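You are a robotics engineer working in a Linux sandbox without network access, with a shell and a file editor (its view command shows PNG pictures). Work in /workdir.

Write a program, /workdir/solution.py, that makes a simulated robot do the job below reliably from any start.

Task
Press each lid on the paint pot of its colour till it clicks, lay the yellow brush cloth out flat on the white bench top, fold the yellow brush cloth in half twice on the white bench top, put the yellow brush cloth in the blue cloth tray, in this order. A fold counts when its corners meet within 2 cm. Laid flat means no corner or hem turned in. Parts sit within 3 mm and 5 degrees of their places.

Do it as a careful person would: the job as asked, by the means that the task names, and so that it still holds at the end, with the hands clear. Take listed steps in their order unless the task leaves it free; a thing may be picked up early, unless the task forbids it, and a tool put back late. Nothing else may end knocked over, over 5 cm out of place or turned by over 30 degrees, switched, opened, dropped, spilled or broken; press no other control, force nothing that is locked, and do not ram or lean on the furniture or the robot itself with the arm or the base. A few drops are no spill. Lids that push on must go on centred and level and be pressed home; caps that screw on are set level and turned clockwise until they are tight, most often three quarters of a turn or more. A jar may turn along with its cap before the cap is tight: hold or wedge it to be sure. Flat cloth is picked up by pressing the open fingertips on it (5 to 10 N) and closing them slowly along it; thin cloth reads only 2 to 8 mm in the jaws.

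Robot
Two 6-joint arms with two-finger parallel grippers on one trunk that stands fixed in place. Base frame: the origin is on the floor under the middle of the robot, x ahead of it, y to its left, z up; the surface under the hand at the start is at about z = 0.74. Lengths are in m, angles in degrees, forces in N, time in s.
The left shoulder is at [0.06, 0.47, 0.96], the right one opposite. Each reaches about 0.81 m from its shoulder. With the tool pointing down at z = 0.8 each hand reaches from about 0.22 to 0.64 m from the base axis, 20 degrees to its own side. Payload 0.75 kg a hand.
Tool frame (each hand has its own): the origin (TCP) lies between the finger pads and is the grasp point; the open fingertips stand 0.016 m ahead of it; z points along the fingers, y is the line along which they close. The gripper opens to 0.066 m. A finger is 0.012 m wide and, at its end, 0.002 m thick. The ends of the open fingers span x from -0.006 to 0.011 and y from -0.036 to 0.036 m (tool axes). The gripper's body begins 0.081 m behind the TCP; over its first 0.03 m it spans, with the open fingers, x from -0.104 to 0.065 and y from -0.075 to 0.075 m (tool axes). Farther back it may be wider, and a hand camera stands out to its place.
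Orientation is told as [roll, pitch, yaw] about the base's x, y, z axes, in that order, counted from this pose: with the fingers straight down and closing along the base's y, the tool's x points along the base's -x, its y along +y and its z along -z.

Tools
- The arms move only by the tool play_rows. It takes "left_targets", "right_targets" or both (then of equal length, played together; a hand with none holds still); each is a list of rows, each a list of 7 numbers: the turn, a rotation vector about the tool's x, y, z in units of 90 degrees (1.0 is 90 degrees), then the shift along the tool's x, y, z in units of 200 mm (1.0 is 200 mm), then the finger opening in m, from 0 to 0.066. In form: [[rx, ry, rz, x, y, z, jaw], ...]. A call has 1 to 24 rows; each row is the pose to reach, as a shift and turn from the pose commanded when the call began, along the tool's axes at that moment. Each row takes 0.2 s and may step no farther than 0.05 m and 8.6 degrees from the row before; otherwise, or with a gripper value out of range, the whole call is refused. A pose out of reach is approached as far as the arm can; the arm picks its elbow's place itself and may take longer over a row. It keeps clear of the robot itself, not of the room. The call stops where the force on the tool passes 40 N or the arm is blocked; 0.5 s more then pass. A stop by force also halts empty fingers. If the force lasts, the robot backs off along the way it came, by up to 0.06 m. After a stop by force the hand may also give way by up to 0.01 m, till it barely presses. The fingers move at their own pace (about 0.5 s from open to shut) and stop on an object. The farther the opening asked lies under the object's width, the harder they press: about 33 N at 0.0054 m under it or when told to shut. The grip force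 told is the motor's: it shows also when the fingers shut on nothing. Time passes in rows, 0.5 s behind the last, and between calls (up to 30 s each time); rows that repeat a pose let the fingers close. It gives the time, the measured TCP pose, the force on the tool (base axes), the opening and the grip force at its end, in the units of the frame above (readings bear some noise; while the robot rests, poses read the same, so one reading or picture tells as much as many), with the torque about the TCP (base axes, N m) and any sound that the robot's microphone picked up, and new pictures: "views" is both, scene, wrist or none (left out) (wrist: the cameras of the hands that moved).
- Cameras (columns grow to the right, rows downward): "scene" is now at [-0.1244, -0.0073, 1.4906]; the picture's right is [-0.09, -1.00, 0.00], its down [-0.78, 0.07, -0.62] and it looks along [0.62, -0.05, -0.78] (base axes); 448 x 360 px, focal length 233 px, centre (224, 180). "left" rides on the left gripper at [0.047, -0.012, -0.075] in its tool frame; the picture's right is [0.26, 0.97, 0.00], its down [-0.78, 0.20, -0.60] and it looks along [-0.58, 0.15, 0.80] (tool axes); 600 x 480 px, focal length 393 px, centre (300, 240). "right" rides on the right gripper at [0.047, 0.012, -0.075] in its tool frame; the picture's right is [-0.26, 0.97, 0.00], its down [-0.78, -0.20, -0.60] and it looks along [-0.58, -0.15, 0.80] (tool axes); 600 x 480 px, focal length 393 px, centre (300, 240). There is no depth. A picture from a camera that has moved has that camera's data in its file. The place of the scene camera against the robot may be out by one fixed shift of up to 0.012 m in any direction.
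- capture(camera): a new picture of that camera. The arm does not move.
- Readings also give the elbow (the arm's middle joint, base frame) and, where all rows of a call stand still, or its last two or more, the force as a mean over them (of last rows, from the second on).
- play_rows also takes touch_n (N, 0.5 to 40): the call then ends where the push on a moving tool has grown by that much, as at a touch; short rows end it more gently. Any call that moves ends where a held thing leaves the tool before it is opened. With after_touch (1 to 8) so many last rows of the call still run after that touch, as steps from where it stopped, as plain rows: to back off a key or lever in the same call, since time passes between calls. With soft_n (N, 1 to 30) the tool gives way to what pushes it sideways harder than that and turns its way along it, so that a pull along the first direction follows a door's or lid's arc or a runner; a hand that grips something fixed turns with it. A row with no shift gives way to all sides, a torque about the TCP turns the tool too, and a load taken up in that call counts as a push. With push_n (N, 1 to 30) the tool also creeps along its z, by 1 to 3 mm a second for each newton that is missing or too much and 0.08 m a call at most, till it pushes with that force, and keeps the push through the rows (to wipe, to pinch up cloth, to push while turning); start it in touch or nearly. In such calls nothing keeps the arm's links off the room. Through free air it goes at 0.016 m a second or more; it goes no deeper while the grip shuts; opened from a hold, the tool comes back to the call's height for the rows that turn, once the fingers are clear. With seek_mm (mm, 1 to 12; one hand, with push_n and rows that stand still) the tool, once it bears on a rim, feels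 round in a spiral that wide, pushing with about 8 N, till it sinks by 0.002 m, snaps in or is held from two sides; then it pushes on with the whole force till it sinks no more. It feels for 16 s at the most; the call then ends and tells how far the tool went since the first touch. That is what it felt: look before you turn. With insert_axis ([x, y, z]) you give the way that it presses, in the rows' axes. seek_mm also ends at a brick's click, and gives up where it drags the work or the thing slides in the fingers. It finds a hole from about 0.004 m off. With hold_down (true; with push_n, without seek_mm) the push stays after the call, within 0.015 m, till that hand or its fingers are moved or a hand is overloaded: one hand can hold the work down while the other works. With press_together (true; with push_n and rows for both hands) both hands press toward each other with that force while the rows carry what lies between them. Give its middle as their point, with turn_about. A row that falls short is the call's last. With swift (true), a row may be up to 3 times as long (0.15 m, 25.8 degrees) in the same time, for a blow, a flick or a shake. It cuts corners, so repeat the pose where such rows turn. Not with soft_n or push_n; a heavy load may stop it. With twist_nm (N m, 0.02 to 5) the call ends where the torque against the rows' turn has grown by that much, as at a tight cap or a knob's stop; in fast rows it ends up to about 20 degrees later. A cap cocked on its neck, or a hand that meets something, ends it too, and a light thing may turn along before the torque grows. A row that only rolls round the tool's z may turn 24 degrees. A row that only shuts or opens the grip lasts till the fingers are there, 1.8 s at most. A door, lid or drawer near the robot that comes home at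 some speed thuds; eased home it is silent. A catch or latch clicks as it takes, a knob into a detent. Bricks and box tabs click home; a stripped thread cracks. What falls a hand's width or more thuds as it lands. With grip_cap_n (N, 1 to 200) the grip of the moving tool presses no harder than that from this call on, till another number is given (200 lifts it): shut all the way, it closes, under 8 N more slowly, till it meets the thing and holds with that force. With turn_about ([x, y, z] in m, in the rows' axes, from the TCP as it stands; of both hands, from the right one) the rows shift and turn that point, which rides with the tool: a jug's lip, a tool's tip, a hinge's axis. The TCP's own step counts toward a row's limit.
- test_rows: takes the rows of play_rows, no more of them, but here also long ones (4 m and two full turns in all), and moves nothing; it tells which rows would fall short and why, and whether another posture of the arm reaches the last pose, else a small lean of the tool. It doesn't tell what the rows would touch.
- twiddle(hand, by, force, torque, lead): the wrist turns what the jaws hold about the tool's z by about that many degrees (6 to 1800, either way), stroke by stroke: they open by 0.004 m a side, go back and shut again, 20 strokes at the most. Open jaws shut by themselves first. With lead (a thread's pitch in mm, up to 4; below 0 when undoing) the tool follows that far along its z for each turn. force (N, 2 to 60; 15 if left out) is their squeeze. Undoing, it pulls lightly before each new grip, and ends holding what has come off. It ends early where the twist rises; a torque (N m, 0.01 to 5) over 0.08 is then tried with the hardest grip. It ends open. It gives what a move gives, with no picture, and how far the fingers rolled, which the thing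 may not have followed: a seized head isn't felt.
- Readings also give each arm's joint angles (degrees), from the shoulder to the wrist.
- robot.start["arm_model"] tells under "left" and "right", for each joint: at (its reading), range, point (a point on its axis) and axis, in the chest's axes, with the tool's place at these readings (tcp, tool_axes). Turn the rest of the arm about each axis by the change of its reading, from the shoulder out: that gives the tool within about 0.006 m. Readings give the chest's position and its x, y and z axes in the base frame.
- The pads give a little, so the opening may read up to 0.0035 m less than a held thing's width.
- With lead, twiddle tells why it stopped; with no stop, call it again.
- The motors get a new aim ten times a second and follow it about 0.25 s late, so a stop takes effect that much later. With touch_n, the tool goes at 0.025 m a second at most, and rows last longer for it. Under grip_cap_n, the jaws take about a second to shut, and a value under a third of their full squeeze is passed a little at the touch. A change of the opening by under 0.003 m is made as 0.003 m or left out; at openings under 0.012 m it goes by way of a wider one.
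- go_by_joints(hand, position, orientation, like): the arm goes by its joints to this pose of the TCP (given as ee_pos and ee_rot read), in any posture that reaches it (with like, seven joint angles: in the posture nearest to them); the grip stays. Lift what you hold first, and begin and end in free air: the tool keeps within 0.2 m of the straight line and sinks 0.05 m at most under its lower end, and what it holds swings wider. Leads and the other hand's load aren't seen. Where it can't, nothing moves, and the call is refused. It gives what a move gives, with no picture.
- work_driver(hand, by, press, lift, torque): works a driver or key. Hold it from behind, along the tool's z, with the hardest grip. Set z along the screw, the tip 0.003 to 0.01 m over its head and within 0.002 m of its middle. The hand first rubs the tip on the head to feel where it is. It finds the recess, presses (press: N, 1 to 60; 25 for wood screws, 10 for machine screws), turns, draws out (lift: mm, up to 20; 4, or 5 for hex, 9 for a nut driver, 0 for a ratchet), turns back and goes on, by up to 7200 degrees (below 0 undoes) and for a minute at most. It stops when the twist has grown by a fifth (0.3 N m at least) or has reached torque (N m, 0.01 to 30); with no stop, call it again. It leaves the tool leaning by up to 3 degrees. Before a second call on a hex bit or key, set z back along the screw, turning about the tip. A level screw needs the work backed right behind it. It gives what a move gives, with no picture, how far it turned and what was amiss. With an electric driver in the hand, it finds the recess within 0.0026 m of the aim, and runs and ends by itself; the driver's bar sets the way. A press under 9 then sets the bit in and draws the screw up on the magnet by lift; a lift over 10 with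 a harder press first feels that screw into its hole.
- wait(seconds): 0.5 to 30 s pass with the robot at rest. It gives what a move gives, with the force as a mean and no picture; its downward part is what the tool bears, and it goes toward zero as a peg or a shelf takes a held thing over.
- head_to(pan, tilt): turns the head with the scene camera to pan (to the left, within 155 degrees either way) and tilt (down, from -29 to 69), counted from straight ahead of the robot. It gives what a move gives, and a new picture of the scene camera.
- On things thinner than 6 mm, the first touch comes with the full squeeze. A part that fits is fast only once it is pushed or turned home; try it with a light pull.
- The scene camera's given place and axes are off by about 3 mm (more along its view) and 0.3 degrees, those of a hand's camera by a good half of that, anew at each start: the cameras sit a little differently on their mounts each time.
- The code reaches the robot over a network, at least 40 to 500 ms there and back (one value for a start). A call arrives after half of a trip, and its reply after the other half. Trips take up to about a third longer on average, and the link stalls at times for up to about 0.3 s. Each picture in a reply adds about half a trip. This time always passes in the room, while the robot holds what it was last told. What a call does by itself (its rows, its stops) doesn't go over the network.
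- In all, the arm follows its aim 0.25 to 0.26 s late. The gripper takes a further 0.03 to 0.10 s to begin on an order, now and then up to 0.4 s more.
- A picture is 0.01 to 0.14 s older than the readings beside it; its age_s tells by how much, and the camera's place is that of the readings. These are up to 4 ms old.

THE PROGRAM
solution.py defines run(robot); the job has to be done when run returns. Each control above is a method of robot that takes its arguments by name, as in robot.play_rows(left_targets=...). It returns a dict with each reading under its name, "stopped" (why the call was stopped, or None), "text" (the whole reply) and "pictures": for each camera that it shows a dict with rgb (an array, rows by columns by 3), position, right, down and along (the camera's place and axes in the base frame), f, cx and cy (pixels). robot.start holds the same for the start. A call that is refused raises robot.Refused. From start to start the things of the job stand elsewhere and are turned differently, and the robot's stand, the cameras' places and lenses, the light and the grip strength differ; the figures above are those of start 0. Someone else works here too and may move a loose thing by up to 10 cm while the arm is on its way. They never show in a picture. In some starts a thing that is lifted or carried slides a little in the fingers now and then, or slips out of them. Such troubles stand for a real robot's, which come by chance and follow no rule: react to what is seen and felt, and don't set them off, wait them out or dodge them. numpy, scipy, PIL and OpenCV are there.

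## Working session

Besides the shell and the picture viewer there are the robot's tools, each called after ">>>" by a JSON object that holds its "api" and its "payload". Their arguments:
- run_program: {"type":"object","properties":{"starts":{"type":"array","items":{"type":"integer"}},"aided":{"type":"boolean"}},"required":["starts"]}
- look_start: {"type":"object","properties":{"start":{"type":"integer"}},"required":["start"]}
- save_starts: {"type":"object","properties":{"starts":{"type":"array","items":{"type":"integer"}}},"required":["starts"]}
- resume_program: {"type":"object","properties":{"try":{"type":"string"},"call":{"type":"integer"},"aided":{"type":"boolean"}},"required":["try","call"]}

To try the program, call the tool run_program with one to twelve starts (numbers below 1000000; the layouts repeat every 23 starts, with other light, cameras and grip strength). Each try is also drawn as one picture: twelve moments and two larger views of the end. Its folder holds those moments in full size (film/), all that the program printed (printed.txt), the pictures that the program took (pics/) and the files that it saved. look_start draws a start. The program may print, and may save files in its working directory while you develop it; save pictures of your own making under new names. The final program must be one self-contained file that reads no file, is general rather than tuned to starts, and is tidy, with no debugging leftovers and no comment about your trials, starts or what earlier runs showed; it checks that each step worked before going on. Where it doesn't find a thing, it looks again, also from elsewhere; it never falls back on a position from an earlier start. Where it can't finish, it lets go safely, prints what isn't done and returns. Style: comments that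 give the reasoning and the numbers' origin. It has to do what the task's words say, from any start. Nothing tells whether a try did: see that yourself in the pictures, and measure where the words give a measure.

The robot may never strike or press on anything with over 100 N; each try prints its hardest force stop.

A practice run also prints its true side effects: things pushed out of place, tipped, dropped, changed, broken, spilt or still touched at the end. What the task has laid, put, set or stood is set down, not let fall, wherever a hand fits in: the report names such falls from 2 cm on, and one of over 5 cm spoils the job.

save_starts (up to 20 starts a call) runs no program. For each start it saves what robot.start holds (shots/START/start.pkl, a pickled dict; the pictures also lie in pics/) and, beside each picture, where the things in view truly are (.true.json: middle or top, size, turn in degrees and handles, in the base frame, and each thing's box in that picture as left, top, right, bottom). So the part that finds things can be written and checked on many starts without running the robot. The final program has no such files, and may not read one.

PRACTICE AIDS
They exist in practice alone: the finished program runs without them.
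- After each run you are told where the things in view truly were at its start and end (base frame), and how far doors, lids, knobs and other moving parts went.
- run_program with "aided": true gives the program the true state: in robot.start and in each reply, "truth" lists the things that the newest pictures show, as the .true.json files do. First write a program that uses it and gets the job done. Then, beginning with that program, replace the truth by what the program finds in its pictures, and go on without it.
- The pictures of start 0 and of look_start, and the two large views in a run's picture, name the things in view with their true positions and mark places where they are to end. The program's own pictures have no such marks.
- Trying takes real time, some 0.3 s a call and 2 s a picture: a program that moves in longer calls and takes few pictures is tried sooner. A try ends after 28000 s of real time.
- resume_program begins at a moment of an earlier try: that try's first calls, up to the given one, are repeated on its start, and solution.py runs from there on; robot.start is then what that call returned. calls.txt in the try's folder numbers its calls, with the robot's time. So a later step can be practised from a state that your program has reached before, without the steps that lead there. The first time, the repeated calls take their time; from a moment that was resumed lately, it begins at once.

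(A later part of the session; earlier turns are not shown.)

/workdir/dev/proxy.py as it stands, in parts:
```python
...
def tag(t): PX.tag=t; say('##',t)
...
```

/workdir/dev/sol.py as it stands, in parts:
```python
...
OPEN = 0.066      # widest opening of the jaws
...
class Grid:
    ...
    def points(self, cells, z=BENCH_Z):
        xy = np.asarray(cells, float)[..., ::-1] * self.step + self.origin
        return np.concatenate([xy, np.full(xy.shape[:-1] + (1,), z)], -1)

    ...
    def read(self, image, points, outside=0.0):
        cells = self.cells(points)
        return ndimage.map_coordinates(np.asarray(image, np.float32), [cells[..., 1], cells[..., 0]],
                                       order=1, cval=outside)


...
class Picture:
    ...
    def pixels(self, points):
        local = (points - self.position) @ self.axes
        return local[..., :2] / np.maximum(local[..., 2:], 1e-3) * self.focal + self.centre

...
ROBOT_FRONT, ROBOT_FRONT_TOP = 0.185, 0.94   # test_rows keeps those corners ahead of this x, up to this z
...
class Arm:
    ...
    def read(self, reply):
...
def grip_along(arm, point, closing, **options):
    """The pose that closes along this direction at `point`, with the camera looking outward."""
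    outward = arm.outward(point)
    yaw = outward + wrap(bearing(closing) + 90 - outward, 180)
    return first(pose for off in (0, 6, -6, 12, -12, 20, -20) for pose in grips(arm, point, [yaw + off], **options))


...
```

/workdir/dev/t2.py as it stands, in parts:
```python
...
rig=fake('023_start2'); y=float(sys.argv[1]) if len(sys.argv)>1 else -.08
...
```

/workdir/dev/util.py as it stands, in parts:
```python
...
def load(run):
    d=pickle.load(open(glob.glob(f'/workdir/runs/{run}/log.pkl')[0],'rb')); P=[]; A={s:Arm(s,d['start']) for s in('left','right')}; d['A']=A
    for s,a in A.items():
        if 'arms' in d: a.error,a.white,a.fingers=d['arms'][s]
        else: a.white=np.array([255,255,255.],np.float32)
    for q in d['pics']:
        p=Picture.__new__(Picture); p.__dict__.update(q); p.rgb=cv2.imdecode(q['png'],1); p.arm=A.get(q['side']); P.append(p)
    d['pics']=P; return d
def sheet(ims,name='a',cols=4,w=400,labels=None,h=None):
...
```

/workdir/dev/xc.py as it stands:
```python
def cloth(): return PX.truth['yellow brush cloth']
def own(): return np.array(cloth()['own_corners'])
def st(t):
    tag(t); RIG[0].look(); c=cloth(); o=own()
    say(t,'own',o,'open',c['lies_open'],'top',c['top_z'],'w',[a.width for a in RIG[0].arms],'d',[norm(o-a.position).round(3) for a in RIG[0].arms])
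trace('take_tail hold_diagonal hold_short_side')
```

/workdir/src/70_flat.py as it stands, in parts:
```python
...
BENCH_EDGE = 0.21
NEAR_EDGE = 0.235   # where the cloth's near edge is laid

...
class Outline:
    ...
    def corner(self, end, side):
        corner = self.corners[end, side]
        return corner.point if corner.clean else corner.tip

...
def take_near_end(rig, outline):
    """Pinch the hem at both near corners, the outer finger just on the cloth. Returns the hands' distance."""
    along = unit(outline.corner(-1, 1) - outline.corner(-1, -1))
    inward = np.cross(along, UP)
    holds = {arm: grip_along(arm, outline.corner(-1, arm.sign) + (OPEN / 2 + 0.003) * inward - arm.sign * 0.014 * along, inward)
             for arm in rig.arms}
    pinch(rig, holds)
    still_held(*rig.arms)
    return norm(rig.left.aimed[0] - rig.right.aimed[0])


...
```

```bash
cd /workdir; python3 - <<'E'
s=open('src/70_flat.py').read()
s=s.replace('''    holds = {arm: grip_along(arm, outline.corner(-1, arm.sign) + (OPEN / 2 + 0.003) * inward - arm.sign * 0.014 * along, inward)
             for arm in rig.arms}
''','''    points = {arm: outline.corner(-1, arm.sign) + (OPEN / 2 + 0.003) * inward - arm.sign * 0.014 * along for arm in rig.arms}
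    deeper = max(0.0, ROBOT_FRONT + 0.078 - min(point[0] for point in points.values()))
    holds = {arm: grip_along(arm, points[arm] + deeper * inward, inward) for arm in rig.arms}
''')
s=s.replace("NEAR_EDGE = 0.235","NEAR_EDGE = 0.24")
open('src/70_flat.py','w').write(s)
E
./build.sh dev/cache.py dev/trace.py dev/xc.py dev/xd.py dev/x17.py; cd dev; python3 t2.py -.06
```

```text
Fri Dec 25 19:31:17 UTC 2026
layout ok pitch 33 gap 0.077
layout ok pitch 33 gap 0.093
near ok pitch 37 gap 0.029
iron ok pitch 18 gap 0.094
iron ok pitch 19 gap 0.093
near ok pitch 35 gap 0.029
iron ok pitch 31 gap 0.094
iron ok pitch 31 gap 0.092
near ok pitch 36 gap 0.029
iron ok pitch 32 gap 0.095
iron ok pitch 32 gap 0.094
f1 ok pitch 22 gap 0.021
f2 ok pitch 29 gap 0.034
```

>>> {"api": "run_program", "payload": {"starts": [0,2,14,15,16,22,5,9], "aided": true}}

```text
start 0: the program ran to its end; ended at 590 s after 272 calls; force stops 0; side effects: none; picture: runs/025_start0/film.png
truly, at the start (base frame, m): paint pot strip middle [0.441, 0.382, 0.765], turned -73.0 degrees; blue pot lid middle [0.354, 0.2, 0.754], turned 95.0 degrees; green pot lid middle [0.365, 0.109, 0.754], turned -119.0 degrees; red pot lid middle [0.316, 0.373, 0.751], turned 53.0 degrees; black pot lid middle [0.347, 0.267, 0.754], turned 95.0 degrees; yellow brush cloth middle [0.495, -0.048, 0.763], its own corners [[0.417, -0.129, 0.741], [0.49, -0.067, 0.741], [0.587, 0.026, 0.747], [0.415, -0.086, 0.757]], 22% lying open; white bench top top [0.6, -0.23, 0.74], turned -90.0 degrees; cloth tray top [0.457, -0.447, 0.744], turned -116.0 degrees; paint pot board middle [0.395, 0.238, 0.744], turned -85.0 degrees
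truly, at the end (base frame, m): paint pot strip middle [0.441, 0.382, 0.765], turned -73.0 degrees; blue pot lid middle [0.354, 0.2, 0.754], turned 95.0 degrees; green pot lid middle [0.362, 0.111, 0.754], turned -124.0 degrees; red pot lid middle [0.316, 0.373, 0.751], turned 53.0 degrees; black pot lid middle [0.347, 0.267, 0.754], turned 95.0 degrees; yellow brush cloth middle [0.374, -0.103, 0.739], its own corners [[0.184, -0.237, 0.709], [0.575, -0.257, 0.745], [0.581, 0.038, 0.741], [0.188, 0.047, 0.712]], 94% lying open; white bench top top [0.6, -0.23, 0.74], turned -90.0 degrees; cloth tray top [0.457, -0.447, 0.744], turned -116.0 degrees; paint pot board middle [0.395, 0.238, 0.744], turned -85.0 degrees; blue cloth tray middle [0.457, -0.447, 0.752], turned -116.0 degrees

start 2: the program ran to its end; ended at 478 s after 229 calls; force stops 0; side effects: none; picture: runs/025_start2/film.png
truly, at the start (base frame, m): paint pot strip middle [0.428, 0.344, 0.766], turned -94.0 degrees; blue pot lid middle [0.278, 0.209, 0.754], turned 9.0 degrees; green pot lid middle [0.33, 0.284, 0.754], turned 89.0 degrees; red pot lid middle [0.317, 0.375, 0.753], turned -51.0 degrees; black pot lid middle [0.385, 0.122, 0.754], turned 164.0 degrees; yellow brush cloth middle [0.47, -0.113, 0.763], its own corners [[0.386, -0.194, 0.742], [0.472, -0.141, 0.741], [0.557, -0.053, 0.741], [0.376, -0.109, 0.75]], 23% lying open; white bench top top [0.6, -0.23, 0.74], turned -90.0 degrees; cloth tray top [0.418, -0.507, 0.744], turned -78.0 degrees; paint pot board middle [0.361, 0.234, 0.744], turned -96.0 degrees
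truly, at the end (base frame, m): paint pot strip middle [0.428, 0.344, 0.766], turned -94.0 degrees; blue pot lid middle [0.278, 0.209, 0.754], turned 9.0 degrees; green pot lid middle [0.33, 0.284, 0.754], turned 89.0 degrees; red pot lid middle [0.317, 0.375, 0.753], turned -51.0 degrees; black pot lid middle [0.385, 0.125, 0.754], turned 169.0 degrees; yellow brush cloth middle [0.373, -0.045, 0.74], its own corners [[0.575, 0.107, 0.741], [0.189, 0.084, 0.716], [0.179, -0.194, 0.716], [0.578, -0.184, 0.745]], 94% lying open; white bench top top [0.6, -0.23, 0.74], turned -90.0 degrees; cloth tray top [0.418, -0.507, 0.744], turned -78.0 degrees; paint pot board middle [0.361, 0.234, 0.744], turned -96.0 degrees; blue cloth tray middle [0.418, -0.507, 0.752], turned -78.0 degrees

start 14: the program ran to its end; ended at 492 s after 212 calls; force stops 0; side effects: none; picture: runs/025_start14/film.png
truly, at the start (base frame, m): paint pot strip middle [0.447, 0.351, 0.766], turned 83.0 degrees; blue pot lid middle [0.34, 0.212, 0.754], turned 90.0 degrees; green pot lid middle [0.341, 0.144, 0.754], turned 90.0 degrees; red pot lid middle [0.447, 0.161, 0.754], turned 44.0 degrees; black pot lid middle [0.34, 0.28, 0.754], turned 90.0 degrees; yellow brush cloth middle [0.505, -0.092, 0.765], its own corners [[0.442, -0.18, 0.744], [0.517, -0.102, 0.741], [0.56, -0.021, 0.741], [0.42, -0.057, 0.741]], 20% lying open; white bench top top [0.6, -0.23, 0.74], turned -90.0 degrees; cloth tray top [0.419, -0.444, 0.744], turned -104.0 degrees; paint pot board middle [0.385, 0.246, 0.744], turned -90.0 degrees
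truly, at the end (base frame, m): paint pot strip middle [0.447, 0.351, 0.766], turned 83.0 degrees; blue pot lid middle [0.34, 0.212, 0.754], turned 90.0 degrees; green pot lid middle [0.341, 0.144, 0.754], turned 90.0 degrees; red pot lid middle [0.447, 0.161, 0.754], turned 44.0 degrees; black pot lid middle [0.34, 0.28, 0.754], turned 90.0 degrees; yellow brush cloth middle [0.377, -0.085, 0.74], its own corners [[0.174, 0.066, 0.731], [0.584, 0.054, 0.741], [0.582, -0.242, 0.741], [0.196, -0.211, 0.709]], 96% lying open; white bench top top [0.6, -0.23, 0.74], turned -90.0 degrees; cloth tray top [0.419, -0.444, 0.744], turned -104.0 degrees; paint pot board middle [0.385, 0.246, 0.744], turned -90.0 degrees; blue cloth tray middle [0.419, -0.444, 0.752], turned -104.0 degrees

start 15: the program ran to its end; ended at 450 s after 225 calls; force stops 0; side effects: none; picture: runs/025_start15/film.png
truly, at the start (base frame, m): paint pot strip middle [0.457, 0.332, 0.764], turned 96.0 degrees; blue pot lid middle [0.271, 0.199, 0.753], turned -78.0 degrees; green pot lid middle [0.344, 0.152, 0.754], turned 94.0 degrees; red pot lid middle [0.329, 0.351, 0.754], turned 130.0 degrees; black pot lid middle [0.316, 0.268, 0.754], turned 91.0 degrees; yellow brush cloth middle [0.457, -0.088, 0.762], its own corners [[0.377, -0.17, 0.745], [0.474, -0.104, 0.741], [0.532, -0.009, 0.741], [0.395, -0.103, 0.761]], 24% lying open; white bench top top [0.6, -0.23, 0.74], turned -90.0 degrees; cloth tray top [0.428, -0.404, 0.744], turned -100.0 degrees; paint pot board middle [0.362, 0.235, 0.744], turned -89.0 degrees
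truly, at the end (base frame, m): paint pot strip middle [0.457, 0.332, 0.764], turned 96.0 degrees; blue pot lid middle [0.271, 0.199, 0.753], turned -78.0 degrees; green pot lid middle [0.344, 0.152, 0.754], turned 94.0 degrees; red pot lid middle [0.329, 0.351, 0.754], turned 130.0 degrees; black pot lid middle [0.316, 0.268, 0.754], turned 91.0 degrees; yellow brush cloth middle [0.455, -0.068, 0.742], its own corners [[0.655, -0.044, 0.744], [0.252, 0.01, 0.751], [0.257, -0.207, 0.741], [0.648, -0.173, 0.741]], 78% lying open; white bench top top [0.6, -0.23, 0.74], turned -90.0 degrees; cloth tray top [0.428, -0.404, 0.744], turned -100.0 degrees; paint pot board middle [0.362, 0.235, 0.744], turned -89.0 degrees; blue cloth tray middle [0.428, -0.404, 0.752], turned -100.0 degrees; small green canvas middle [0.891, 0.27, 0.748], turned -176.0 degrees

start 16: the program ran to its end; ended at 759 s after 296 calls; force stops 0; side effects: none; picture: runs/025_start16/film.png
truly, at the start (base frame, m): paint pot strip middle [0.462, 0.214, 0.764], turned -90.0 degrees; blue pot lid middle [0.333, 0.217, 0.754], turned 61.0 degrees; green pot lid middle [0.388, 0.369, 0.754], turned -153.0 degrees; red pot lid middle [0.294, 0.376, 0.752], turned 138.0 degrees; black pot lid middle [0.325, 0.297, 0.754], turned 12.0 degrees; yellow brush cloth middle [0.457, -0.088, 0.762], its own corners [[0.377, -0.17, 0.745], [0.474, -0.104, 0.741], [0.532, -0.009, 0.741], [0.395, -0.103, 0.761]], 24% lying open; white bench top top [0.6, -0.23, 0.74], turned -90.0 degrees; cloth tray top [0.439, -0.505, 0.744], turned -104.0 degrees; paint pot board middle [0.364, 0.241, 0.744], turned -86.0 degrees
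truly, at the end (base frame, m): paint pot strip middle [0.462, 0.214, 0.764], turned -90.0 degrees; blue pot lid middle [0.333, 0.217, 0.754], turned 61.0 degrees; red pot lid middle [0.294, 0.376, 0.752], turned 138.0 degrees; black pot lid middle [0.325, 0.297, 0.754], turned 12.0 degrees; yellow brush cloth middle [0.38, -0.068, 0.746], its own corners [[0.455, 0.081, 0.741], [0.388, 0.057, 0.741], [0.417, -0.19, 0.741], [0.447, -0.206, 0.741]], 50% lying open; white bench top top [0.6, -0.23, 0.74], turned -90.0 degrees; cloth tray top [0.439, -0.505, 0.744], turned -104.0 degrees; blue cloth tray middle [0.439, -0.505, 0.752], turned -104.0 degrees; paint pot board middle [0.364, 0.241, 0.744], turned -86.0 degrees
<run_path>.Setback: the hands would touch each other

start 22: the program ran to its end; ended at 506 s after 255 calls; force stops 0; side effects: none; picture: runs/025_start22/film.png
truly, at the start (base frame, m): paint pot strip middle [0.456, 0.234, 0.764], turned -81.0 degrees; blue pot lid middle [0.317, 0.209, 0.754], turned 94.0 degrees; green pot lid middle [0.361, 0.108, 0.752], turned -127.0 degrees; red pot lid middle [0.307, 0.344, 0.754], turned 94.0 degrees; black pot lid middle [0.278, 0.14, 0.753], turned -110.0 degrees; yellow brush cloth middle [0.457, -0.088, 0.762], its own corners [[0.377, -0.17, 0.745], [0.474, -0.104, 0.741], [0.532, -0.009, 0.741], [0.395, -0.103, 0.761]], 24% lying open; white bench top top [0.6, -0.23, 0.74], turned -90.0 degrees; cloth tray top [0.421, -0.439, 0.744], turned -93.0 degrees; paint pot board middle [0.359, 0.246, 0.744], turned -86.0 degrees
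truly, at the end (base frame, m): paint pot strip middle [0.456, 0.234, 0.764], turned -81.0 degrees; blue pot lid middle [0.317, 0.209, 0.754], turned 94.0 degrees; green pot lid middle [0.361, 0.108, 0.752], turned -127.0 degrees; red pot lid middle [0.307, 0.344, 0.754], turned 94.0 degrees; black pot lid middle [0.278, 0.14, 0.753], turned -110.0 degrees; yellow brush cloth middle [0.484, -0.075, 0.76], its own corners [[0.444, -0.047, 0.741], [0.508, -0.049, 0.741], [0.432, -0.045, 0.751], [0.422, 0.033, 0.741]], 22% lying open; white bench top top [0.6, -0.23, 0.74], turned -90.0 degrees; cloth tray top [0.421, -0.439, 0.744], turned -93.0 degrees; blue cloth tray middle [0.421, -0.439, 0.752], turned -93.0 degrees; paint pot board middle [0.359, 0.246, 0.744], turned -86.0 degrees

start 5: the program ran to its end; ended at 762 s after 327 calls; force stops 0; side effects: none; picture: runs/025_start5/film.png
truly, at the start (base frame, m): paint pot strip middle [0.426, 0.234, 0.766], turned -88.0 degrees; blue pot lid middle [0.309, 0.18, 0.754], turned 90.0 degrees; green pot lid middle [0.31, 0.107, 0.752], turned 35.0 degrees; red pot lid middle [0.35, 0.344, 0.754], turned 146.0 degrees; black pot lid middle [0.335, 0.264, 0.754], turned 92.0 degrees; yellow brush cloth middle [0.437, -0.137, 0.761], its own corners [[0.36, -0.217, 0.749], [0.459, -0.159, 0.741], [0.505, -0.061, 0.741], [0.34, -0.154, 0.746]], 23% lying open; white bench top top [0.6, -0.23, 0.74], turned -90.0 degrees; cloth tray top [0.449, -0.436, 0.744], turned -90.0 degrees; paint pot board middle [0.381, 0.232, 0.744], turned -88.0 degrees
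truly, at the end (base frame, m): paint pot strip middle [0.426, 0.234, 0.766], turned -88.0 degrees; blue pot lid middle [0.309, 0.18, 0.754], turned 90.0 degrees; green pot lid middle [0.31, 0.107, 0.752], turned 35.0 degrees; red pot lid middle [0.35, 0.344, 0.754], turned 146.0 degrees; black pot lid middle [0.335, 0.264, 0.754], turned 92.0 degrees; yellow brush cloth middle [0.374, -0.096, 0.745], its own corners [[0.484, 0.032, 0.741], [0.431, 0.068, 0.753], [0.481, -0.219, 0.746], [0.459, -0.241, 0.743]], 48% lying open; white bench top top [0.6, -0.23, 0.74], turned -90.0 degrees; cloth tray top [0.449, -0.436, 0.744], turned -90.0 degrees; paint pot board middle [0.381, 0.232, 0.744], turned -88.0 degrees; blue cloth tray middle [0.449, -0.436, 0.752], turned -90.0 degrees
<run_path>.Setback: the cloth is out of reach

start 9: the program ran to its end; ended at 763 s after 383 calls; force stops 0; side effects: none; picture: runs/025_start9/film.png
truly, at the start (base frame, m): paint pot strip middle [0.409, 0.333, 0.766], turned -92.0 degrees; blue pot lid middle [0.3, 0.222, 0.754], turned -128.0 degrees; green pot lid middle [0.293, 0.149, 0.752], turned -167.0 degrees; red pot lid middle [0.287, 0.357, 0.751], turned 94.0 degrees; black pot lid middle [0.34, 0.295, 0.754], turned 90.0 degrees; yellow brush cloth middle [0.452, -0.032, 0.764], its own corners [[0.368, -0.106, 0.741], [0.451, -0.045, 0.741], [0.52, 0.058, 0.741], [0.35, -0.055, 0.741]], 20% lying open; white bench top top [0.6, -0.23, 0.74], turned -90.0 degrees; cloth tray top [0.421, -0.414, 0.744], turned -85.0 degrees; paint pot board middle [0.385, 0.26, 0.744], turned -90.0 degrees
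truly, at the end (base frame, m): paint pot strip middle [0.409, 0.333, 0.766], turned -92.0 degrees; blue pot lid middle [0.3, 0.222, 0.754], turned -128.0 degrees; green pot lid middle [0.268, 0.155, 0.745], turned 179.0 degrees; red pot lid middle [0.287, 0.357, 0.751], turned 94.0 degrees; black pot lid middle [0.34, 0.295, 0.754], turned 90.0 degrees; yellow brush cloth middle [0.347, 0.016, 0.741], its own corners [[0.179, -0.156, 0.706], [0.567, -0.097, 0.741], [0.523, 0.192, 0.741], [0.223, 0.077, 0.741]], 88% lying open; cloth tray top [0.421, -0.414, 0.744], turned -85.0 degrees; paint pot board middle [0.385, 0.261, 0.744], turned -91.0 degrees; blue cloth tray middle [0.421, -0.414, 0.752], turned -85.0 degrees
```

```bash
cd /workdir; cat dev/sm; RE='OUT|etback|HUNG|Error|HANG|TRIAL' dev/sm 025 0 2 14 15 16 22 5 9 | cut -c1-210
```

```text
#!/bin/bash
# sm RUN starts... : short summaries
r=$1; shift; for s in "$@"; do echo "== $s"; grep -E "${RE:-OUT|etback|HUNG|Error}" /workdir/runs/${r}_start$s/log.txt | sed -E 's/\. / /g; s/\.\]/]/g; s/  +/ /g; s/^\[([0-9]+) ([0-9]+)\/[0-9]+\]/\1 \2s/; s/OUT //' | cut -c1-${N:-130}; done
== 0
10 10s start open 0.22 area 0.187 size [192 164] yaw 9 clean 0000 d [ 96 135 205 46 230 79] top 0.812
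69 154s HANG [398 253 275 134 158 497] [1.6, 0.8]
83 180s unfold open 0.42 area 0.380 size [438 169] yaw -19 clean 0000 d [380 197 191 67 183 386] top 0.782
112 251s setback unfold the cloth isn't in the fingers [g, hold_diagonal, still_held]
123 264s drop open 0.31 area 0.276 size [154 336] yaw -1 clean 0000 d [215 224 72 72 45 281] top 0.798
190 408s setback unfold the cloth isn't in the fingers [g, hold_diagonal, still_held]
202 425s drop open 0.27 area 0.246 size [327 165] yaw 19 clean 0000 d [203 204 92 69 42 271] top 0.815
265 570s HANG [361 292 398 257 437 496] [1.4, 2.2]
== 2
10 10s start open 0.23 area 0.211 size [198 171] yaw 3 clean 0000 d [101 122 190 86 222 102] top 0.809
79 164s setback unfold the cloth is out of reach [g, hold_short_side, flap_grip]
97 192s drop open 0.22 area 0.201 size [213 151] yaw -27 clean 1000 d [212 253 57 32 46 198] top 0.797
142 293s setback unfold the cloth isn't in the fingers [g, hold_short_side, still_held]
160 322s drop open 0.17 area 0.134 size [160 145] yaw 39 clean 0000 d [ 78 61 119 140 25 78] top 0.834
222 457s HANG [349 271 400 289 502 428] [3.2, 1.6]
== 14
10 11s start open 0.2 area 0.172 size [181 145] yaw 18 clean 0110 d [108 92 145 125 198 107] top 0.817
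37 80s setback unfold an arm couldn't follow its path [g, hold_diagonal, go]
53 106s drop open 0.16 area 0.132 size [118 172] yaw -38 clean 0000 d [126 76 94 146 61 111] top 0.831
78 174s setback unfold the cloth isn't in the fingers [g, hold_diagonal, still_held]
89 188s drop open 0.29 area 0.261 size [268 179] yaw 45 clean 1000 d [240 72 176 60 172 239] top 0.791
119 269s setback unfold the hanging cloth isn't seen [g, hold_diagonal, g]
135 297s drop open 0.31 area 0.269 size [304 193] yaw 15 clean 0100 d [293 193 29 140 150 177] top 0.789
205 470s HANG [396 289 371 269 508 436] [1.1, 2.2]
== 15
10 9s start open 0.24 area 0.224 size [206 167] yaw 10 clean 0100 d [117 111 167 71 224 81] top 0.809
200 394s HANG [335 267 377 288 442 458] [0.8, 1.6]
214 419s unfold open 0.75 area 0.722 size [396 291] yaw -1 clean 0110 d [386 277 376 128 412 437] top 0.781
== 16
10 11s start open 0.24 area 0.222 size [206 167] yaw 10 clean 0100 d [117 111 167 71 224 81] top 0.809
128 282s HANG [360 275 339 291 411 478] [1.5, 1.9]
142 310s unfold open 0.92 area 0.922 size [399 337] yaw -3 clean 0011 d [372 270 370 296 456 476] top 0.771
159 350s iron open 1 area 0.995 size [422 303] yaw -1 clean 0111 d [416 291 411 296 506 508] top 0.748
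168 373s TRIAL one F 12 0.003 off 0 w [2.3, 2.7] in [32 11 41 22] sg [ 1 -1 -1 1] 23s
180 446s TRIAL one F 12 0.011 off 0 w [3.4, 2.7] in [20 28 20 2] sg [ 1 -1 -1 1] 27s
192 479s TRIAL one F 5 0.003 off 0.005 w [3.4, 2.3] in [-1 16 15 0] sg [ 1 -1 -1 1] 24s
204 520s TRIAL one F 12 0.006 off 0.005 w [3.8, 8] in [16 20 33 31] sg [ 1 -1 -1 1] 34s
216 557s TRIAL one F 8 0.006 off 0.01 w [3.8, 9.5] in [ 13 23 20 -13] sg [ 1 -1 -1 1] 24s
228 599s TRIAL one F 8 0.006 off 0.005 w [3.8, 1.9] in [ 26 22 30 -15] sg [ 1 -1 -1 1] 19s
241 635s TRIAL one F 12 0.003 off 0 w [2.7, 2.7] in [41 23 41 28] sg [ 1 -1 -1 1] 28s
250 650s pre open 0.67 area 0.648 size [297 305] yaw 13 clean 1111 d [297 291 238 297 405 388] top 0.781
264 687s HUNG w [2.7, 9.9] z [0.741 0.86 0.845 0.741]
277 710s fold1 open 0.56 area 0.547 size [238 307] yaw 3 clean 0101 d [ 81 257 75 296 295 278] top 0.782
286 739s TRIAL two1 F 5 0.003 off 0 w [2.3] in [ 9 10 25 13] sg [ 1 1 -1 -1] 29s
295 753s between open 0.5 area 0.482 size [226 296] yaw 1 clean 0111 d [ 71 249 34 287 274 270] top 0.768
 raise Setback("the hands would touch each other")
<run_path>.Setback: the hands would touch each other
== 22
10 9s start open 0.24 area 0.222 size [204 168] yaw 10 clean 0100 d [117 111 167 71 224 81] top 0.809
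62 125s setback unfold the cloth is out of reach [g, hold_short_side, flap_grip]
64 128s setback1 an arm couldn't follow its path
66 130s setback2 an arm couldn't follow its path
76 143s drop open 0.54 area 0.546 size [241 457] yaw -7 clean 1100 d [385 236 320 196 180 433] top 0.785
145 287s setback unfold the cloth is out of reach [g, hold_short_side, flap_grip]
163 315s drop open 0.18 area 0.164 size [169 161] yaw 41 clean 0100 d [101 164 105 70 71 91] top 0.829
244 485s setback unfold the cloth is out of reach [g, hold_short_side, flap_grip]
== 5
60 105s start open 0.23 area 0.206 size [193 169] yaw 4 clean 0100 d [115 108 189 66 213 119] top 0.807
123 256s HANG [407 249 380 174 404 481] [0.4, 2.6]
137 284s unfold open 0.95 area 0.930 size [420 316] yaw -4 clean 0111 d [399 268 377 295 470 483] top 0.778
155 327s iron open 1 area 0.988 size [419 297] yaw -1 clean 1111 d [415 286 413 295 505 507] top 0.75
165 353s TRIAL one F 12 0.006 off 0 w [3, 2.6] in [28 29 29 28] sg [ 1 -1 -1 1] 26s
177 380s TRIAL one F 5 0.006 off 0.005 w [3, 2.6] in [24 10 29 36] sg [ 1 -1 -1 1] 19s
189 415s TRIAL one F 8 0.003 off 0.005 w [3, 0.7] in [43 4 1 12] sg [ 1 -1 -1 1] 25s
201 447s TRIAL one F 12 0.006 off 0 w [3, 2.6] in [13 17 28 6] sg [ 1 -1 -1 1] 24s
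213 482s TRIAL one F 8 0.011 off 0 w [2.6, 2.6] in [ 6 -6 25 3] sg [ 1 -1 -1 1] 22s
226 514s TRIAL one F 5 0.003 off 0.01 w [2.6, 11.1] in [-6 5 23 -0] sg [ 1 -1 -1 1] 24s
239 557s TRIAL one F 12 0.006 off 0 w [2.6, 2.2] in [ 4 -2 11 -5] sg [ 1 -1 -1 1] 35s
248 572s pre open 0.8 area 0.772 size [333 298] yaw 4 clean 1111 d [329 288 318 295 438 433] top 0.767
263 618s HUNG w [2.2, 2.2] z [0.783 0.823 0.79 0.808]
276 641s fold1 open 0.54 area 0.520 size [226 326] yaw 0 clean 1101 d [ 63 289 45 297 253 330] top 0.757
282 662s TRIAL two1 F 8 0.011 off 0 w [2.6] in [23 4 6 17] sg [ 1 1 -1 -1] 21s
291 678s between open 0.51 area 0.502 size [220 316] yaw 0 clean 1100 d [ 74 288 34 267 234 319] top 0.76
302 706s TRIAL two2 F 12 0.006 off 0 w [3, 3.3] in [15 25 18 19] sg [ 1 1 -1 -1] 17s
311 722s between open 0.52 area 0.505 size [222 318] yaw 0 clean 1100 d [ 64 293 36 285 252 324] top 0.759
318 745s TRIAL two1 F 12 0.006 off 0 w [3.3] in [32 31 20 28] sg [ 1 1 -1 -1] 23s
327 760s between open 0.48 area 0.473 size [224 306] yaw 0 clean 1100 d [ 65 291 31 274 251 310] top 0.769
 raise Setback("the cloth is out of reach")
<run_path>.Setback: the cloth is out of reach
== 9
60 91s start open 0.2 area 0.165 size [196 140] yaw 16 clean 0000 d [103 124 204 54 224 101] top 0.816
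107 199s setback unfold the cloth isn't in the fingers [g, hold_short_side, still_held]
125 226s drop open 0.19 area 0.159 size [206 144] yaw 4 clean 0000 d [158 40 132 74 197 93] top 0.797
188 362s HANG [328 231 209 251 434 115] [3.3, 0.9]
202 387s unfold open 0.39 area 0.368 size [230 415] yaw -34 clean 0000 d [349 260 225 213 414 164] top 0.779
376 743s HANG [390 279 323 256 501 375] [2.7, 1.2]
```

```bash
cd /workdir; for s in 0 14 2; do echo == $s; grep -vE "TRIAL|##" runs/025_start$s/log.txt | cut -c1-170 | head -48; done
```

```text
== 0
[0 0/0] cached start0
[3 4/5] lane -0.07391
[10 10/16] OUT start open 0.22 area 0.187 size [192. 164.] yaw 9 clean 0000 d [ 96. 135. 205.  46. 230.  79.] top 0.812
[29 57/220] take_tail -> 0.2565
[46 94/352] take_tail -> 0.4539
[48 102/377] hold_diagonal -> 0.4539
[64 144/487] hold_short_side -> None
[66 148/502]    >> stopped in row 3 (right hand): the held thing left the tool; the commanded pose is now the measured one
[69 154/520] HANG [398. 253. 275. 134. 158. 497.] [1.6, 0.8]
[83 180/587] OUT unfold open 0.42 area 0.380 size [438. 169.] yaw -19 clean 0000 d [380. 197. 191.  67. 183. 386.] top 0.782
[104 233/701] take_tail -> 0.2652
[112 251/752] setback unfold the cloth isn't in the fingers [g, hold_diagonal, still_held]
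[123 264/772] OUT drop open 0.31 area 0.276 size [154. 336.] yaw -1 clean 0000 d [215. 224.  72.  72.  45. 281.] top 0.798
[143 316/927] take_tail -> 0.1861
[155 339/1006] take_tail -> 0.1884
[176 380/1124] take_tail -> 0.4479
[188 404/1177] take_tail -> 0.4426
[190 408/1185] setback unfold the cloth isn't in the fingers [g, hold_diagonal, still_held]
[202 425/1202] OUT drop open 0.27 area 0.246 size [327. 165.] yaw 19 clean 0000 d [203. 204.  92.  69.  42. 271.] top 0.815
[221 472/1375] take_tail -> 0.2265
[240 511/1548] take_tail -> 0.456
[246 521/1585] hold_diagonal -> 0.456
[261 562/1704] hold_short_side -> None
[265 570/1727] HANG [361. 292. 398. 257. 437. 496.] [1.4, 2.2]
[272 590/1773] end
== 14
[0 0/0] cached start14
[3 4/6] lane -0.059
[10 11/16] OUT start open 0.2 area 0.172 size [181. 145.] yaw 18 clean 0110 d [108.  92. 145. 125. 198. 107.] top 0.817
[31 68/276] take_tail -> 0.1338
[37 80/339] setback unfold an arm couldn't follow its path [g, hold_diagonal, go]
[53 106/401] OUT drop open 0.16 area 0.132 size [118. 172.] yaw -38 clean 0000 d [126.  76.  94. 146.  61. 111.] top 0.831
[71 157/578] take_tail -> 0.1293
[72 160/592]    >> stopped in row 8 (left hand): the held thing left the tool; the commanded pose is now the measured one
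[78 174/627] setback unfold the cloth isn't in the fingers [g, hold_diagonal, still_held]
[89 188/644] OUT drop open 0.29 area 0.261 size [268. 179.] yaw 45 clean 1000 d [240.  72. 176.  60. 172. 239.] top 0.791
[110 248/817] take_tail -> 0.1614
[119 269/868] setback unfold the hanging cloth isn't seen [g, hold_diagonal, g]
[135 297/896] OUT drop open 0.31 area 0.269 size [304. 193.] yaw 15 clean 0100 d [293. 193.  29. 140. 150. 177.] top 0.789
[153 345/1077] take_tail -> 0.2373
[172 384/1188] take_tail -> 0.4484
[184 409/1250] take_tail -> 0.4528
[186 417/1269] hold_diagonal -> 0.4528
[201 462/1376] hold_short_side -> None
[205 470/1404] HANG [396. 289. 371. 269. 508. 436.] [1.1, 2.2]
[212 492/1467] end
== 2
[0 0/0] cached start2
[3 4/4] lane -0.07917
[10 10/15] OUT start open 0.23 area 0.211 size [198. 171.] yaw 3 clean 0000 d [101. 122. 190.  86. 222. 102.] top 0.809
[31 63/266] take_tail -> 0.2638
[48 100/390] take_tail -> 0.4231
[69 140/508] take_tail -> 0.4664
[71 147/535] hold_diagonal -> 0.4664
[79 164/595] setback unfold the cloth is out of reach [g, hold_short_side, flap_grip]
[97 192/652] OUT drop open 0.22 area 0.201 size [213. 151.] yaw -27 clean 1000 d [212. 253.  57.  32.  46. 198.] top 0.797
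[116 237/802] take_tail -> 0.2375
[133 274/905] take_tail -> 0.4334
[139 284/936] hold_diagonal -> 0.4334
[142 293/965] setback unfold the cloth isn't in the fingers [g, hold_short_side, still_held]
[160 322/1036] OUT drop open 0.17 area 0.134 size [160. 145.] yaw 39 clean 0000 d [ 78.  61. 119. 140.  25.  78.] top 0.834
[178 365/1265] take_tail -> 0.1114
[197 404/1377] take_tail -> 0.439
[201 412/1410] hold_diagonal -> 0.439
[218 449/1567] hold_short_side -> None
[222 457/1599] HANG [349. 271. 400. 289. 502. 428.] [3.2, 1.6]
[229 478/1663] end
```

```bash
cd /workdir; cat dev/util.py dev/calls.py; grep -n "def park" -A12 src/*.py
```

```text
import pickle,numpy as np,cv2,glob
from sol import *
np.set_printoptions(suppress=True,linewidth=200,precision=4)
class FakeArm:
    def __init__(s,side): s.side=side; s.sign=1 if side=='left' else -1
def load(run):
    d=pickle.load(open(glob.glob(f'/workdir/runs/{run}/log.pkl')[0],'rb')); P=[]; A={s:Arm(s,d['start']) for s in('left','right')}; d['A']=A
    for s,a in A.items():
        if 'arms' in d: a.error,a.white,a.fingers=d['arms'][s]
        else: a.white=np.array([255,255,255.],np.float32)
    for q in d['pics']:
        p=Picture.__new__(Picture); p.__dict__.update(q); p.rgb=cv2.imdecode(q['png'],1); p.arm=A.get(q['side']); P.append(p)
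    d['pics']=P; return d
def sheet(ims,name='a',cols=4,w=400,labels=None,h=None):
    T=[]; h=h or int(w*ims[0].shape[0]/ims[0].shape[1])
    for k,im in enumerate(ims):
        if im.dtype==bool: im=im*255
        im=np.clip(im,0,255).astype(np.uint8)
        if im.ndim==2: im=np.dstack([im]*3)
        im=np.ascontiguousarray(im[:,:,::-1])
        im=cv2.resize(im,(w,h),interpolation=cv2.INTER_AREA if w<im.shape[1] else cv2.INTER_CUBIC)
        cv2.putText(im,str(labels[k] if labels else k),(4,16),0,0.5,(0,0,255),2); T.append(im)
    while len(T)%cols: T.append(T[0]*0)
    cv2.imwrite(f'/workdir/dev/{name}.png',np.vstack([np.hstack(T[i:i+cols]) for i in range(0,len(T),cols)]))
def show(runs,cols=4,w=400,f=lambda p:True,name='a'):
    P=[p for r in runs.split() for p in load(r)['pics'] if p.tag and f(p)]
    sheet([p.rgb[90:290,100:350] if p.side=='scene' else p.rgb for p in P],name,cols,w,[f'{p.n} {p.tag}' for p in P])
def ortho(P,G,z=.742):
    """blend of the two hand pictures, seen from above"""
    im=[np.dstack([p.from_above(p.balanced()[...,k]*235,G,z) for k in range(3)]) for p in P]
    h=[p.from_above(1-p.hidden(),G,z) for p in P]; w=np.linspace(0,1,G.shape[1])[None,:]
    wa=h[0]*(w+.01)**6; wb=h[1]*(1.01-w)**6
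    return ((im[0]*wa[...,None]+im[1]*wb[...,None])/(wa+wb+1e-12)[...,None])[::-1,::-1]
def looks(run,tags):
    P=load(run)['pics']
    return [(P[i],P[i+1],P[i+2]) for i in range(len(P)-2) if P[i].side=='left' and P[i+1].side=='right' and P[i+2].side=='scene' and re.fullmatch(tags,P[i].tag)]
import sys
from util import *
d=load(sys.argv[1]); n0=d.get('n0',0); A=d['A']
for k,(n,kw,o) in enumerate(d['calls']):
    i=k+1+n0
    if int(sys.argv[2])<=i<=int(sys.argv[3]) and 'left_ee_pos' in o:
        s=''
        for side in sys.argv[4].split(',') if len(sys.argv)>4 else ('left','right'):
            a=A[side]; a.read(o); aim=a.true_pose(d['states'][i][side][0])[0] if i in d['states'] else a.position
            l,y=lean_and_yaw(a.axes)
            s+=' %s p%s e%s l%.0f y%.0f w%.1f F%s'%(side[0],a.position.round(3),((a.position-aim)*1000).round(),np.degrees(norm(l)),y,a.width*1000,a.force.round())
        print(i,n[:4],len(kw.get('left_targets') or kw.get('right_targets') or []),'t%.0f'%o['t'],' '.join(s.split()),o['stopped'] or '')
src/20_calib.py:104:def park(rig, arm):
src/20_calib.py-105-    """Take an empty hand up and back to its own side, out of the way of the other and of the cameras."""
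src/20_calib.py-106-    rig.rise(arm, 0.9)
src/20_calib.py-107-    rig.swing(arm, [0.32, 0.42 * arm.sign, 1.02], tool_axes())
src/20_calib.py-108-
src/20_calib.py-109-
src/20_calib.py-110-def calibrate(rig):
src/20_calib.py-111-    pictures = []
src/20_calib.py-112-    for arm in rig.arms:
src/20_calib.py-113-        rig.swing(arm, [0.32, 0.42 * arm.sign, 1.02], tool_axes())
src/20_calib.py-114-    # If the bench shows too little (glare), look again from poses a little to the side.
src/20_calib.py-115-    for aside in (0.0, 0.03, -0.03):
src/20_calib.py-116-        for arm in rig.arms:
```

```bash
cd /workdir/dev; for a in "025_start0 102 112" "025_start0 184 190" "025_start14 29 37" "025_start14 69 78" "025_start2 131 142" "025_start9 100 107"; do echo "== $a"; python3 calls.py $a | sed -E 's/\. / /g; s/\.\]/]/g; s/0\././g' | cut -c1-190; done
```

```text
== 025_start0 102 112
102 play 10 t225 l p[ .403 -.069 .853] e[-2 2 -2] l80 y-57 w65.6 F[-1 1 0] r p[ .45 -.03 1.134] e[ 0 -0 0] l33 y48 w3.2 F[ 0 -1 -2] 
103 play 5 t227 l p[ .403 -.069 .853] e[-1 1 -1] l80 y-57 w65.6 F[-0 1 -0] r p[ .45 -.03 1.087] e[ 0 0 -3] l32 y49 w3.2 F[ 1 -0 -1] 
104 play 3 t233 l p[ .403 -.07 .854] e[-2 0 -0] l80 y-58 w4.3 F[-1 1 1] r p[ .45 -.029 1.088] e[ 0 1 -2] l32 y49 w3.2 F[ 1 1 -1] 
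105 play 8 t236 l p[.447 .028 1.033] e[-3 -3 3] l80 y-58 w4.3 F[ 0 -2 1] r p[ .446 -.175 1.132] e[-4 4 2] l10 y37 w3.5 F[-0 2 -2] 
106 go_b 0 t238 l p[.53 .024 1.093] e[80 -7 63] l60 y-43 w4.1 F[-4 3 -2] r p[ .447 -.176 1.132] e[-3 3 2] l10 y37 w3.2 F[-1 0 -1] 
107 go_b 0 t240 l p[.451 .035 1.153] e[-80 13 65] l34 y-48 w.0 F[-4 6 -5] r p[ .447 -.177 1.132] e[-3 2 2] l10 y37 w3.2 F[-1 -0 -1] 
108 play 8 t242 l p[.45 .031 1.33 ] e[ 0 0 180] l68 y-48 w.0 F[ 3 -5 6] r p[ .448 -.179 1.33 ] e[ -2 -0 200] l52 y37 w3.2 F[-4 -2 -7] 
109 play 3 t245 l p[.45 .031 1.329] e[ 0 0 -1] l68 y-48 w.0 F[ 3 -4 4] r p[ .448 -.179 1.33 ] e[-2 0 0] l53 y37 w65.9 F[2 1 3] 
110 play 14 t249 l p[ .452 -.029 1.369] e[ 2 -60 39] l86 y-52 w.0 F[-4 4 -5] r p[ .358 -.3 1.2 ] e[ -92 -121 -130] l8 y0 w65.9 F[-0 -0 -1] 
111 go_b 0 t251 l p[ .452 -.028 1.37 ] e[ 2 2 -0] l86 y-52 w.0 F[ 1 -0 0] r p[ .322 -.418 1.022] e[ -38 -118 -178] l0 y-0 w65.9 F[2 1 2] 
112 play 3 t252 l p[ .453 -.029 1.368] e[ 3 1 -2] l86 y-52 w65.9 F[-1 1 -2] r p[ .321 -.419 1.021] e[1 1 1] l0 y-0 w65.9 F[3 1 1] 
== 025_start0 184 190
184 play 5 t401 l p[ .452 -.031 1.283] e[ 2 -1 -53] l78 y3 w.0 F[ 4 -4 2] r p[ .42 -.043 .876] e[ 86 139 -14] l80 y50 w65.9 F[ 0 -0 -1] 
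185 play 3 t404 l p[ .452 -.031 1.283] e[ 2 -1 -53] l78 y3 w.0 F[ 2 -3 2] r p[ .422 -.043 .877] e[ 88 139 -13] l80 y49 w.0 F[-1 -0 0] 
186 play 6 t406 l p[ .452 -.031 1.283] e[ 2 -1 -53] l78 y3 w.0 F[ 2 -2 1] r p[ .358 -.118 .88 ] e[-66 -74 3] l80 y50 w65.9 F[-0 0 1] 
187 play 4 t408 l p[ .45 -.029 1.335] e[-0 1 50] l78 y3 w.0 F[-2 3 -4] r p[ .358 -.118 .88 ] e[-66 -74 3] l80 y50 w65.9 F[-0 1 2] 
188 play 3 t410 l p[ .448 -.028 1.341] e[-2 2 56] l79 y3 w65.9 F[-0 1 -0] r p[ .358 -.118 .88 ] e[-66 -74 3] l80 y50 w65.9 F[-0 0 1] 
189 go_b 0 t412 l p[.323 .418 1.022] e[-127 448 -263] l0 y0 w65.9 F[ 3 -2 0] r p[ .358 -.118 .88 ] e[0 1 3] l80 y50 w65.9 F[ 0 -0 2] 
190 play 3 t414 l p[.322 .418 1.021] e[-128 448 -313] l0 y0 w65.9 F[ 3 -1 1] r p[ .358 -.118 .88 ] e[0 1 3] l80 y50 w65.9 F[-0 0 1] 
== 025_start14 29 37
29 play 11 t63 l p[ .465 -.052 .903] e[ 3 3 -1] l80 y-52 w66.1 F[-2 2 -0] r p[ .448 -.029 1.06 ] e[-2 1 4] l20 y48 w5.0 F[-1 -3 -2] 
30 play 5 t65 l p[ .465 -.052 .903] e[ 3 3 -1] l80 y-52 w66.1 F[-2 2 0] r p[ .449 -.028 1.006] e[-1 2 -5] l20 y49 w5.0 F[4 5 1] 
31 play 3 t68 l p[ .464 -.053 .905] e[2 2 1] l80 y-52 w2.0 F[-0 1 0] r p[ .449 -.028 1.006] e[-1 2 -5] l20 y49 w5.0 F[5 5 1] 
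32 play 7 t70 l p[.426 .019 1.046] e[-24 -27 16] l82 y-57 w2.2 F[ 0 -14 4] r p[ .431 -.129 1.115] e[-19 35 -15] l10 y43 w5.3 F[-2 12 -9] 
33 go_b 0 t72 l p[.494 .002 1.087] e[ 44 -44 57] l57 y-46 w2.5 F[-6 -3 -2] r p[ .444 -.145 1.118] e[ -6 19 -12] l10 y40 w5.0 F[ 4 9 -2] 
34 go_b 0 t75 l p[.429 .024 1.147] e[-88 2 65] l32 y-50 w2.2 F[-5 -6 -9] r p[ .434 -.136 1.124] e[-16 28 -6] l11 y42 w5.6 F[ 1 14 1] 
35 play 8 t78 l p[.435 .023 1.321] e[-15 -23 171] l65 y-50 w2.2 F[ 2 -11 1] r p[ .437 -.14 1.323] e[-13 24 193] l52 y41 w5.0 F[-1 7 -4] 
36 play 3 t80 l p[.452 .041 1.322] e[ 2 -5 -8] l65 y-48 w2.0 F[ 2 -3 1] r p[ .426 -.132 1.326] e[-24 32 -4] l53 y43 w66.1 F[-0 0 -0] 
37 play 3 t82 l p[.452 .041 1.322] e[ 2 -5 -8] l65 y-47 w2.0 F[ 2 -3 1] r p[ .445 -.166 1.338] e[ 19 -34 12] l53 y42 w66.1 F[-2 -1 -4] 
== 025_start14 69 78
69 play 5 t150 l p[ .431 -.092 .868] e[-2 -0 3] l80 y-56 w66.1 F[-2 3 1] r p[ .447 -.03 .956] e[ -3 -0 -48] l13 y49 w7.8 F[-2 -3 -3] 
70 play 3 t157 l p[ .432 -.092 .869] e[-1 -1 4] l80 y-56 w2.0 F[-1 2 1] r p[ .448 -.03 .957] e[-2 -0 -3] l13 y49 w7.8 F[-2 -1 -2] 
71 play 8 t160 l p[.451 .048 1.039] e[ 18 140 173] l81 y-56 w.0 F[ 1 1 -0] r p[ .453 -.167 1.126] e[ 3 -137 166] l10 y38 w7.6 F[3 1 1] stopped in row 8 (left hand): the held thing left the t
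72 play 1 t161 l p[.451 .048 1.041] e[ 1 2 11] l81 y-56 w.0 F[-1 2 -0] r p[ .452 -.166 1.13 ] e[ 2 -2 0] l10 y38 w7.6 F[ 1 1 -2] 
73 go_b 0 t164 l p[.45 .049 1.153] e[ 0 3 123] l32 y-47 w.0 F[-5 7 -5] r p[ .451 -.165 1.133] e[ 1 -1 3] l11 y38 w7.6 F[ 1 0 -1] 
74 play 8 t167 l p[.453 .044 1.326] e[ 3 -2 176] l65 y-47 w.0 F[ 4 -3 3] r p[ .446 -.169 1.339] e[ -4 -5 209] l55 y38 w7.6 F[2 1 2] 
75 play 3 t169 l p[.453 .044 1.326] e[ 3 -2 -4] l65 y-47 w.0 F[ 3 -3 3] r p[ .446 -.169 1.339] e[-4 -5 9] l55 y38 w65.8 F[2 1 3] 
76 play 13 t172 l p[ .452 -.031 1.368] e[ 2 -77 38] l86 y-52 w.0 F[ 2 -3 2] r p[ .356 -.303 1.208] e[ -94 -139 -122] l8 y0 w65.8 F[ 0 -0 1] 
77 go_b 0 t174 l p[ .452 -.031 1.368] e[ 2 -1 -2] l87 y-52 w.0 F[ 0 -1 -0] r p[ .322 -.419 1.021] e[ -38 -119 -179] l0 y0 w65.8 F[3 0 2] 
78 play 3 t176 l p[ .451 -.029 1.369] e[ 1 1 -1] l86 y-52 w65.8 F[-2 2 -3] r p[ .322 -.419 1.021] e[2 1 1] l0 y0 w65.8 F[3 1 1] 
== 025_start2 131 142
131 play 3 t274 l p[ .451 -.03 1.273] e[ 1 -0 -46] l74 y-52 w1.6 F[ 3 -4 3] r p[ .419 -.038 .867] e[-1 1 1] l80 y50 w.4 F[-0 -0 0] 
132 play 15 t278 l p[.45 .025 1.129] e[ 0 55 -146] l31 y-49 w1.6 F[ 0 -1 0] r p[ .451 -.184 1.032] e[ 31 -145 167] l80 y50 w.4 F[-0 0 -1] 
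133 go_b 0 t280 l p[.45 .026 1.129] e[ 0 56 -146] l31 y-49 w1.6 F[ 0 -1 0] r p[ .538 -.206 1.06 ] e[ 118 -167 195] l70 y38 w.0 F[-3 -2 -0] 
134 go_b 0 t282 l p[.45 .026 1.129] e[ 0 -0 -1] l31 y-49 w1.6 F[ 0 -1 -0] r p[ .563 -.215 1.087] e[113 -31 57] l56 y29 w.0 F[-3 -3 -2] 
135 go_b 0 t284 l p[.45 .026 1.129] e[ 0 -0 -1] l32 y-49 w1.6 F[0 1 0] r p[ .45 -.188 1.152] e[ 0 -4 122] l20 y36 w.0 F[-4 -3 -4] 
136 play 12 t287 l p[.401 .148 1.059] e[-49 122 -71] l25 y-90 w1.6 F[ 2 -2 0] r p[ .4 -.306 1.061] e[ -50 -121 31] l25 y90 w.0 F[ 1 1 -0] 
137 play 6 t289 l p[.402 .149 1.056] e[-48 123 -74] l25 y-90 w1.6 F[ 1 -1 0] r p[ .4 -.307 1.06 ] e[-139 -105 2] l25 y90 w.0 F[3 1 2] 
138 play 17 t293 l p[.519 .144 .842] e[ 69 118 -288] l15 y-90 w1.6 F[-3 1 -0] r p[ .518 -.301 .842] e[ -46 -89 -244] l15 y90 w.0 F[-3 -1 -1] 
139 play 3 t295 l p[.519 .144 .842] e[ 69 118 -288] l15 y-90 w1.6 F[-3 1 -0] r p[ .518 -.3 .842] e[ 68 -116 -308] l15 y90 w65.6 F[-2 0 -0] 
140 play 4 t296 l p[.519 .144 .842] e[ 119 -4 -218] l15 y-90 w1.6 F[-2 1 -1] r p[ .518 -.302 .899] e[ 118 4 -161] l15 y90 w65.6 F[-2 -1 -0] 
141 go_b 0 t299 l p[.519 .143 .842] e[ 119 -4 -218] l15 y-90 w1.6 F[-3 1 -0] r p[ .322 -.418 1.021] e[ -78 -112 -39] l0 y1 w65.6 F[2 0 2] 
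142 play 8 t301 l p[.52 .144 1 ] e[ -0 1 160] l15 y-90 w1.6 F[-4 3 -2] r p[ .321 -.418 1.021] e[-199 -117 181] l0 y1 w65.6 F[ 3 0 -0] 
== 025_start9 100 107
100 play 15 t186 l p[.449 .06 1.127] e[ -1 90 -159] l25 y-47 w1.6 F[-3 2 -3] r p[ .45 -.15 1.032] e[ -87 -137 167] l80 y44 w1.8 F[1 1 0] 
101 go_b 0 t188 l p[.449 .06 1.129] e[-1 0 -1] l26 y-47 w1.6 F[-2 2 -3] r p[ .526 -.134 1.075] e[76 16 45] l51 y36 w1.8 F[-4 -3 -2] 
102 go_b 0 t190 l p[.449 .06 1.129] e[-1 0 -1] l26 y-47 w1.6 F[-2 2 -4] r p[ .45 -.154 1.152] e[ 0 -4 122] l20 y39 w1.8 F[-5 -4 -4] 
103 play 12 t193 l p[.4 .187 1.059] e[-50 127 -71] l25 y-90 w1.6 F[-1 0 -1] r p[ .4 -.277 1.061] e[-127 -147 -11] l25 y90 w.0 F[ 1 0 -0] 
104 play 6 t195 l p[.403 .191 1.062] e[-47 131 -68] l25 y-90 w1.6 F[ 2 -1 0] r p[ .403 -.278 1.06 ] e[ -47 -128 -90] l25 y90 w.0 F[4 0 1] 
105 play 17 t199 l p[.52 .181 .842] e[ 120 -5 -218] l15 y-90 w1.6 F[-2 1 -0] r p[ .519 -.273 .84 ] e[ 119 4 -220] l15 y90 w.0 F[-1 -0 -1] 
106 play 3 t201 l p[.52 .181 .842] e[ 120 -5 -218] l15 y-90 w1.6 F[-2 1 -0] r p[ .519 -.273 .841] e[ 119 3 -219] l15 y90 w66.0 F[-3 -1 -0] 
107 play 4 t202 l p[.52 .181 .842] e[-0 -0 2] l15 y-90 w1.6 F[-2 0 0] r p[ .519 -.273 .897] e[-1 -2 57] l15 y90 w66.0 F[0 1 0] 
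```

```bash
cd /workdir/dev; cat > v1.py <<'E'
from util import *
ims=[];lab=[]
for s in (0,2,14,15,16,22,5,9):
    P=load(f'025_start{s}')['pics']
    for p in P:
        if p.tag in('hold_short_side','hanging') and p.side=='scene':
            im=p.rgb.copy(); t=p.truth.get('yellow brush cloth')
            im=cv2.resize(im,None,fx=2,fy=2,interpolation=cv2.INTER_CUBIC)
            if t:
                for k,c in enumerate(t['own_corners']):
                    u,v=(p.pixels(np.array(c))*2).astype(int); cv2.circle(im,(u,v),3,(255,0,0),-1); cv2.putText(im,str(k),(u+4,v),0,.5,(255,0,0),1)
            ims.append(im[150:570,200:700]); lab.append(f'{s}:{p.n} {p.tag[:4]}')
print(len(ims)); sheet(ims,'a',6,330,lab)
E
python3 v1.py
```

```text
22
```

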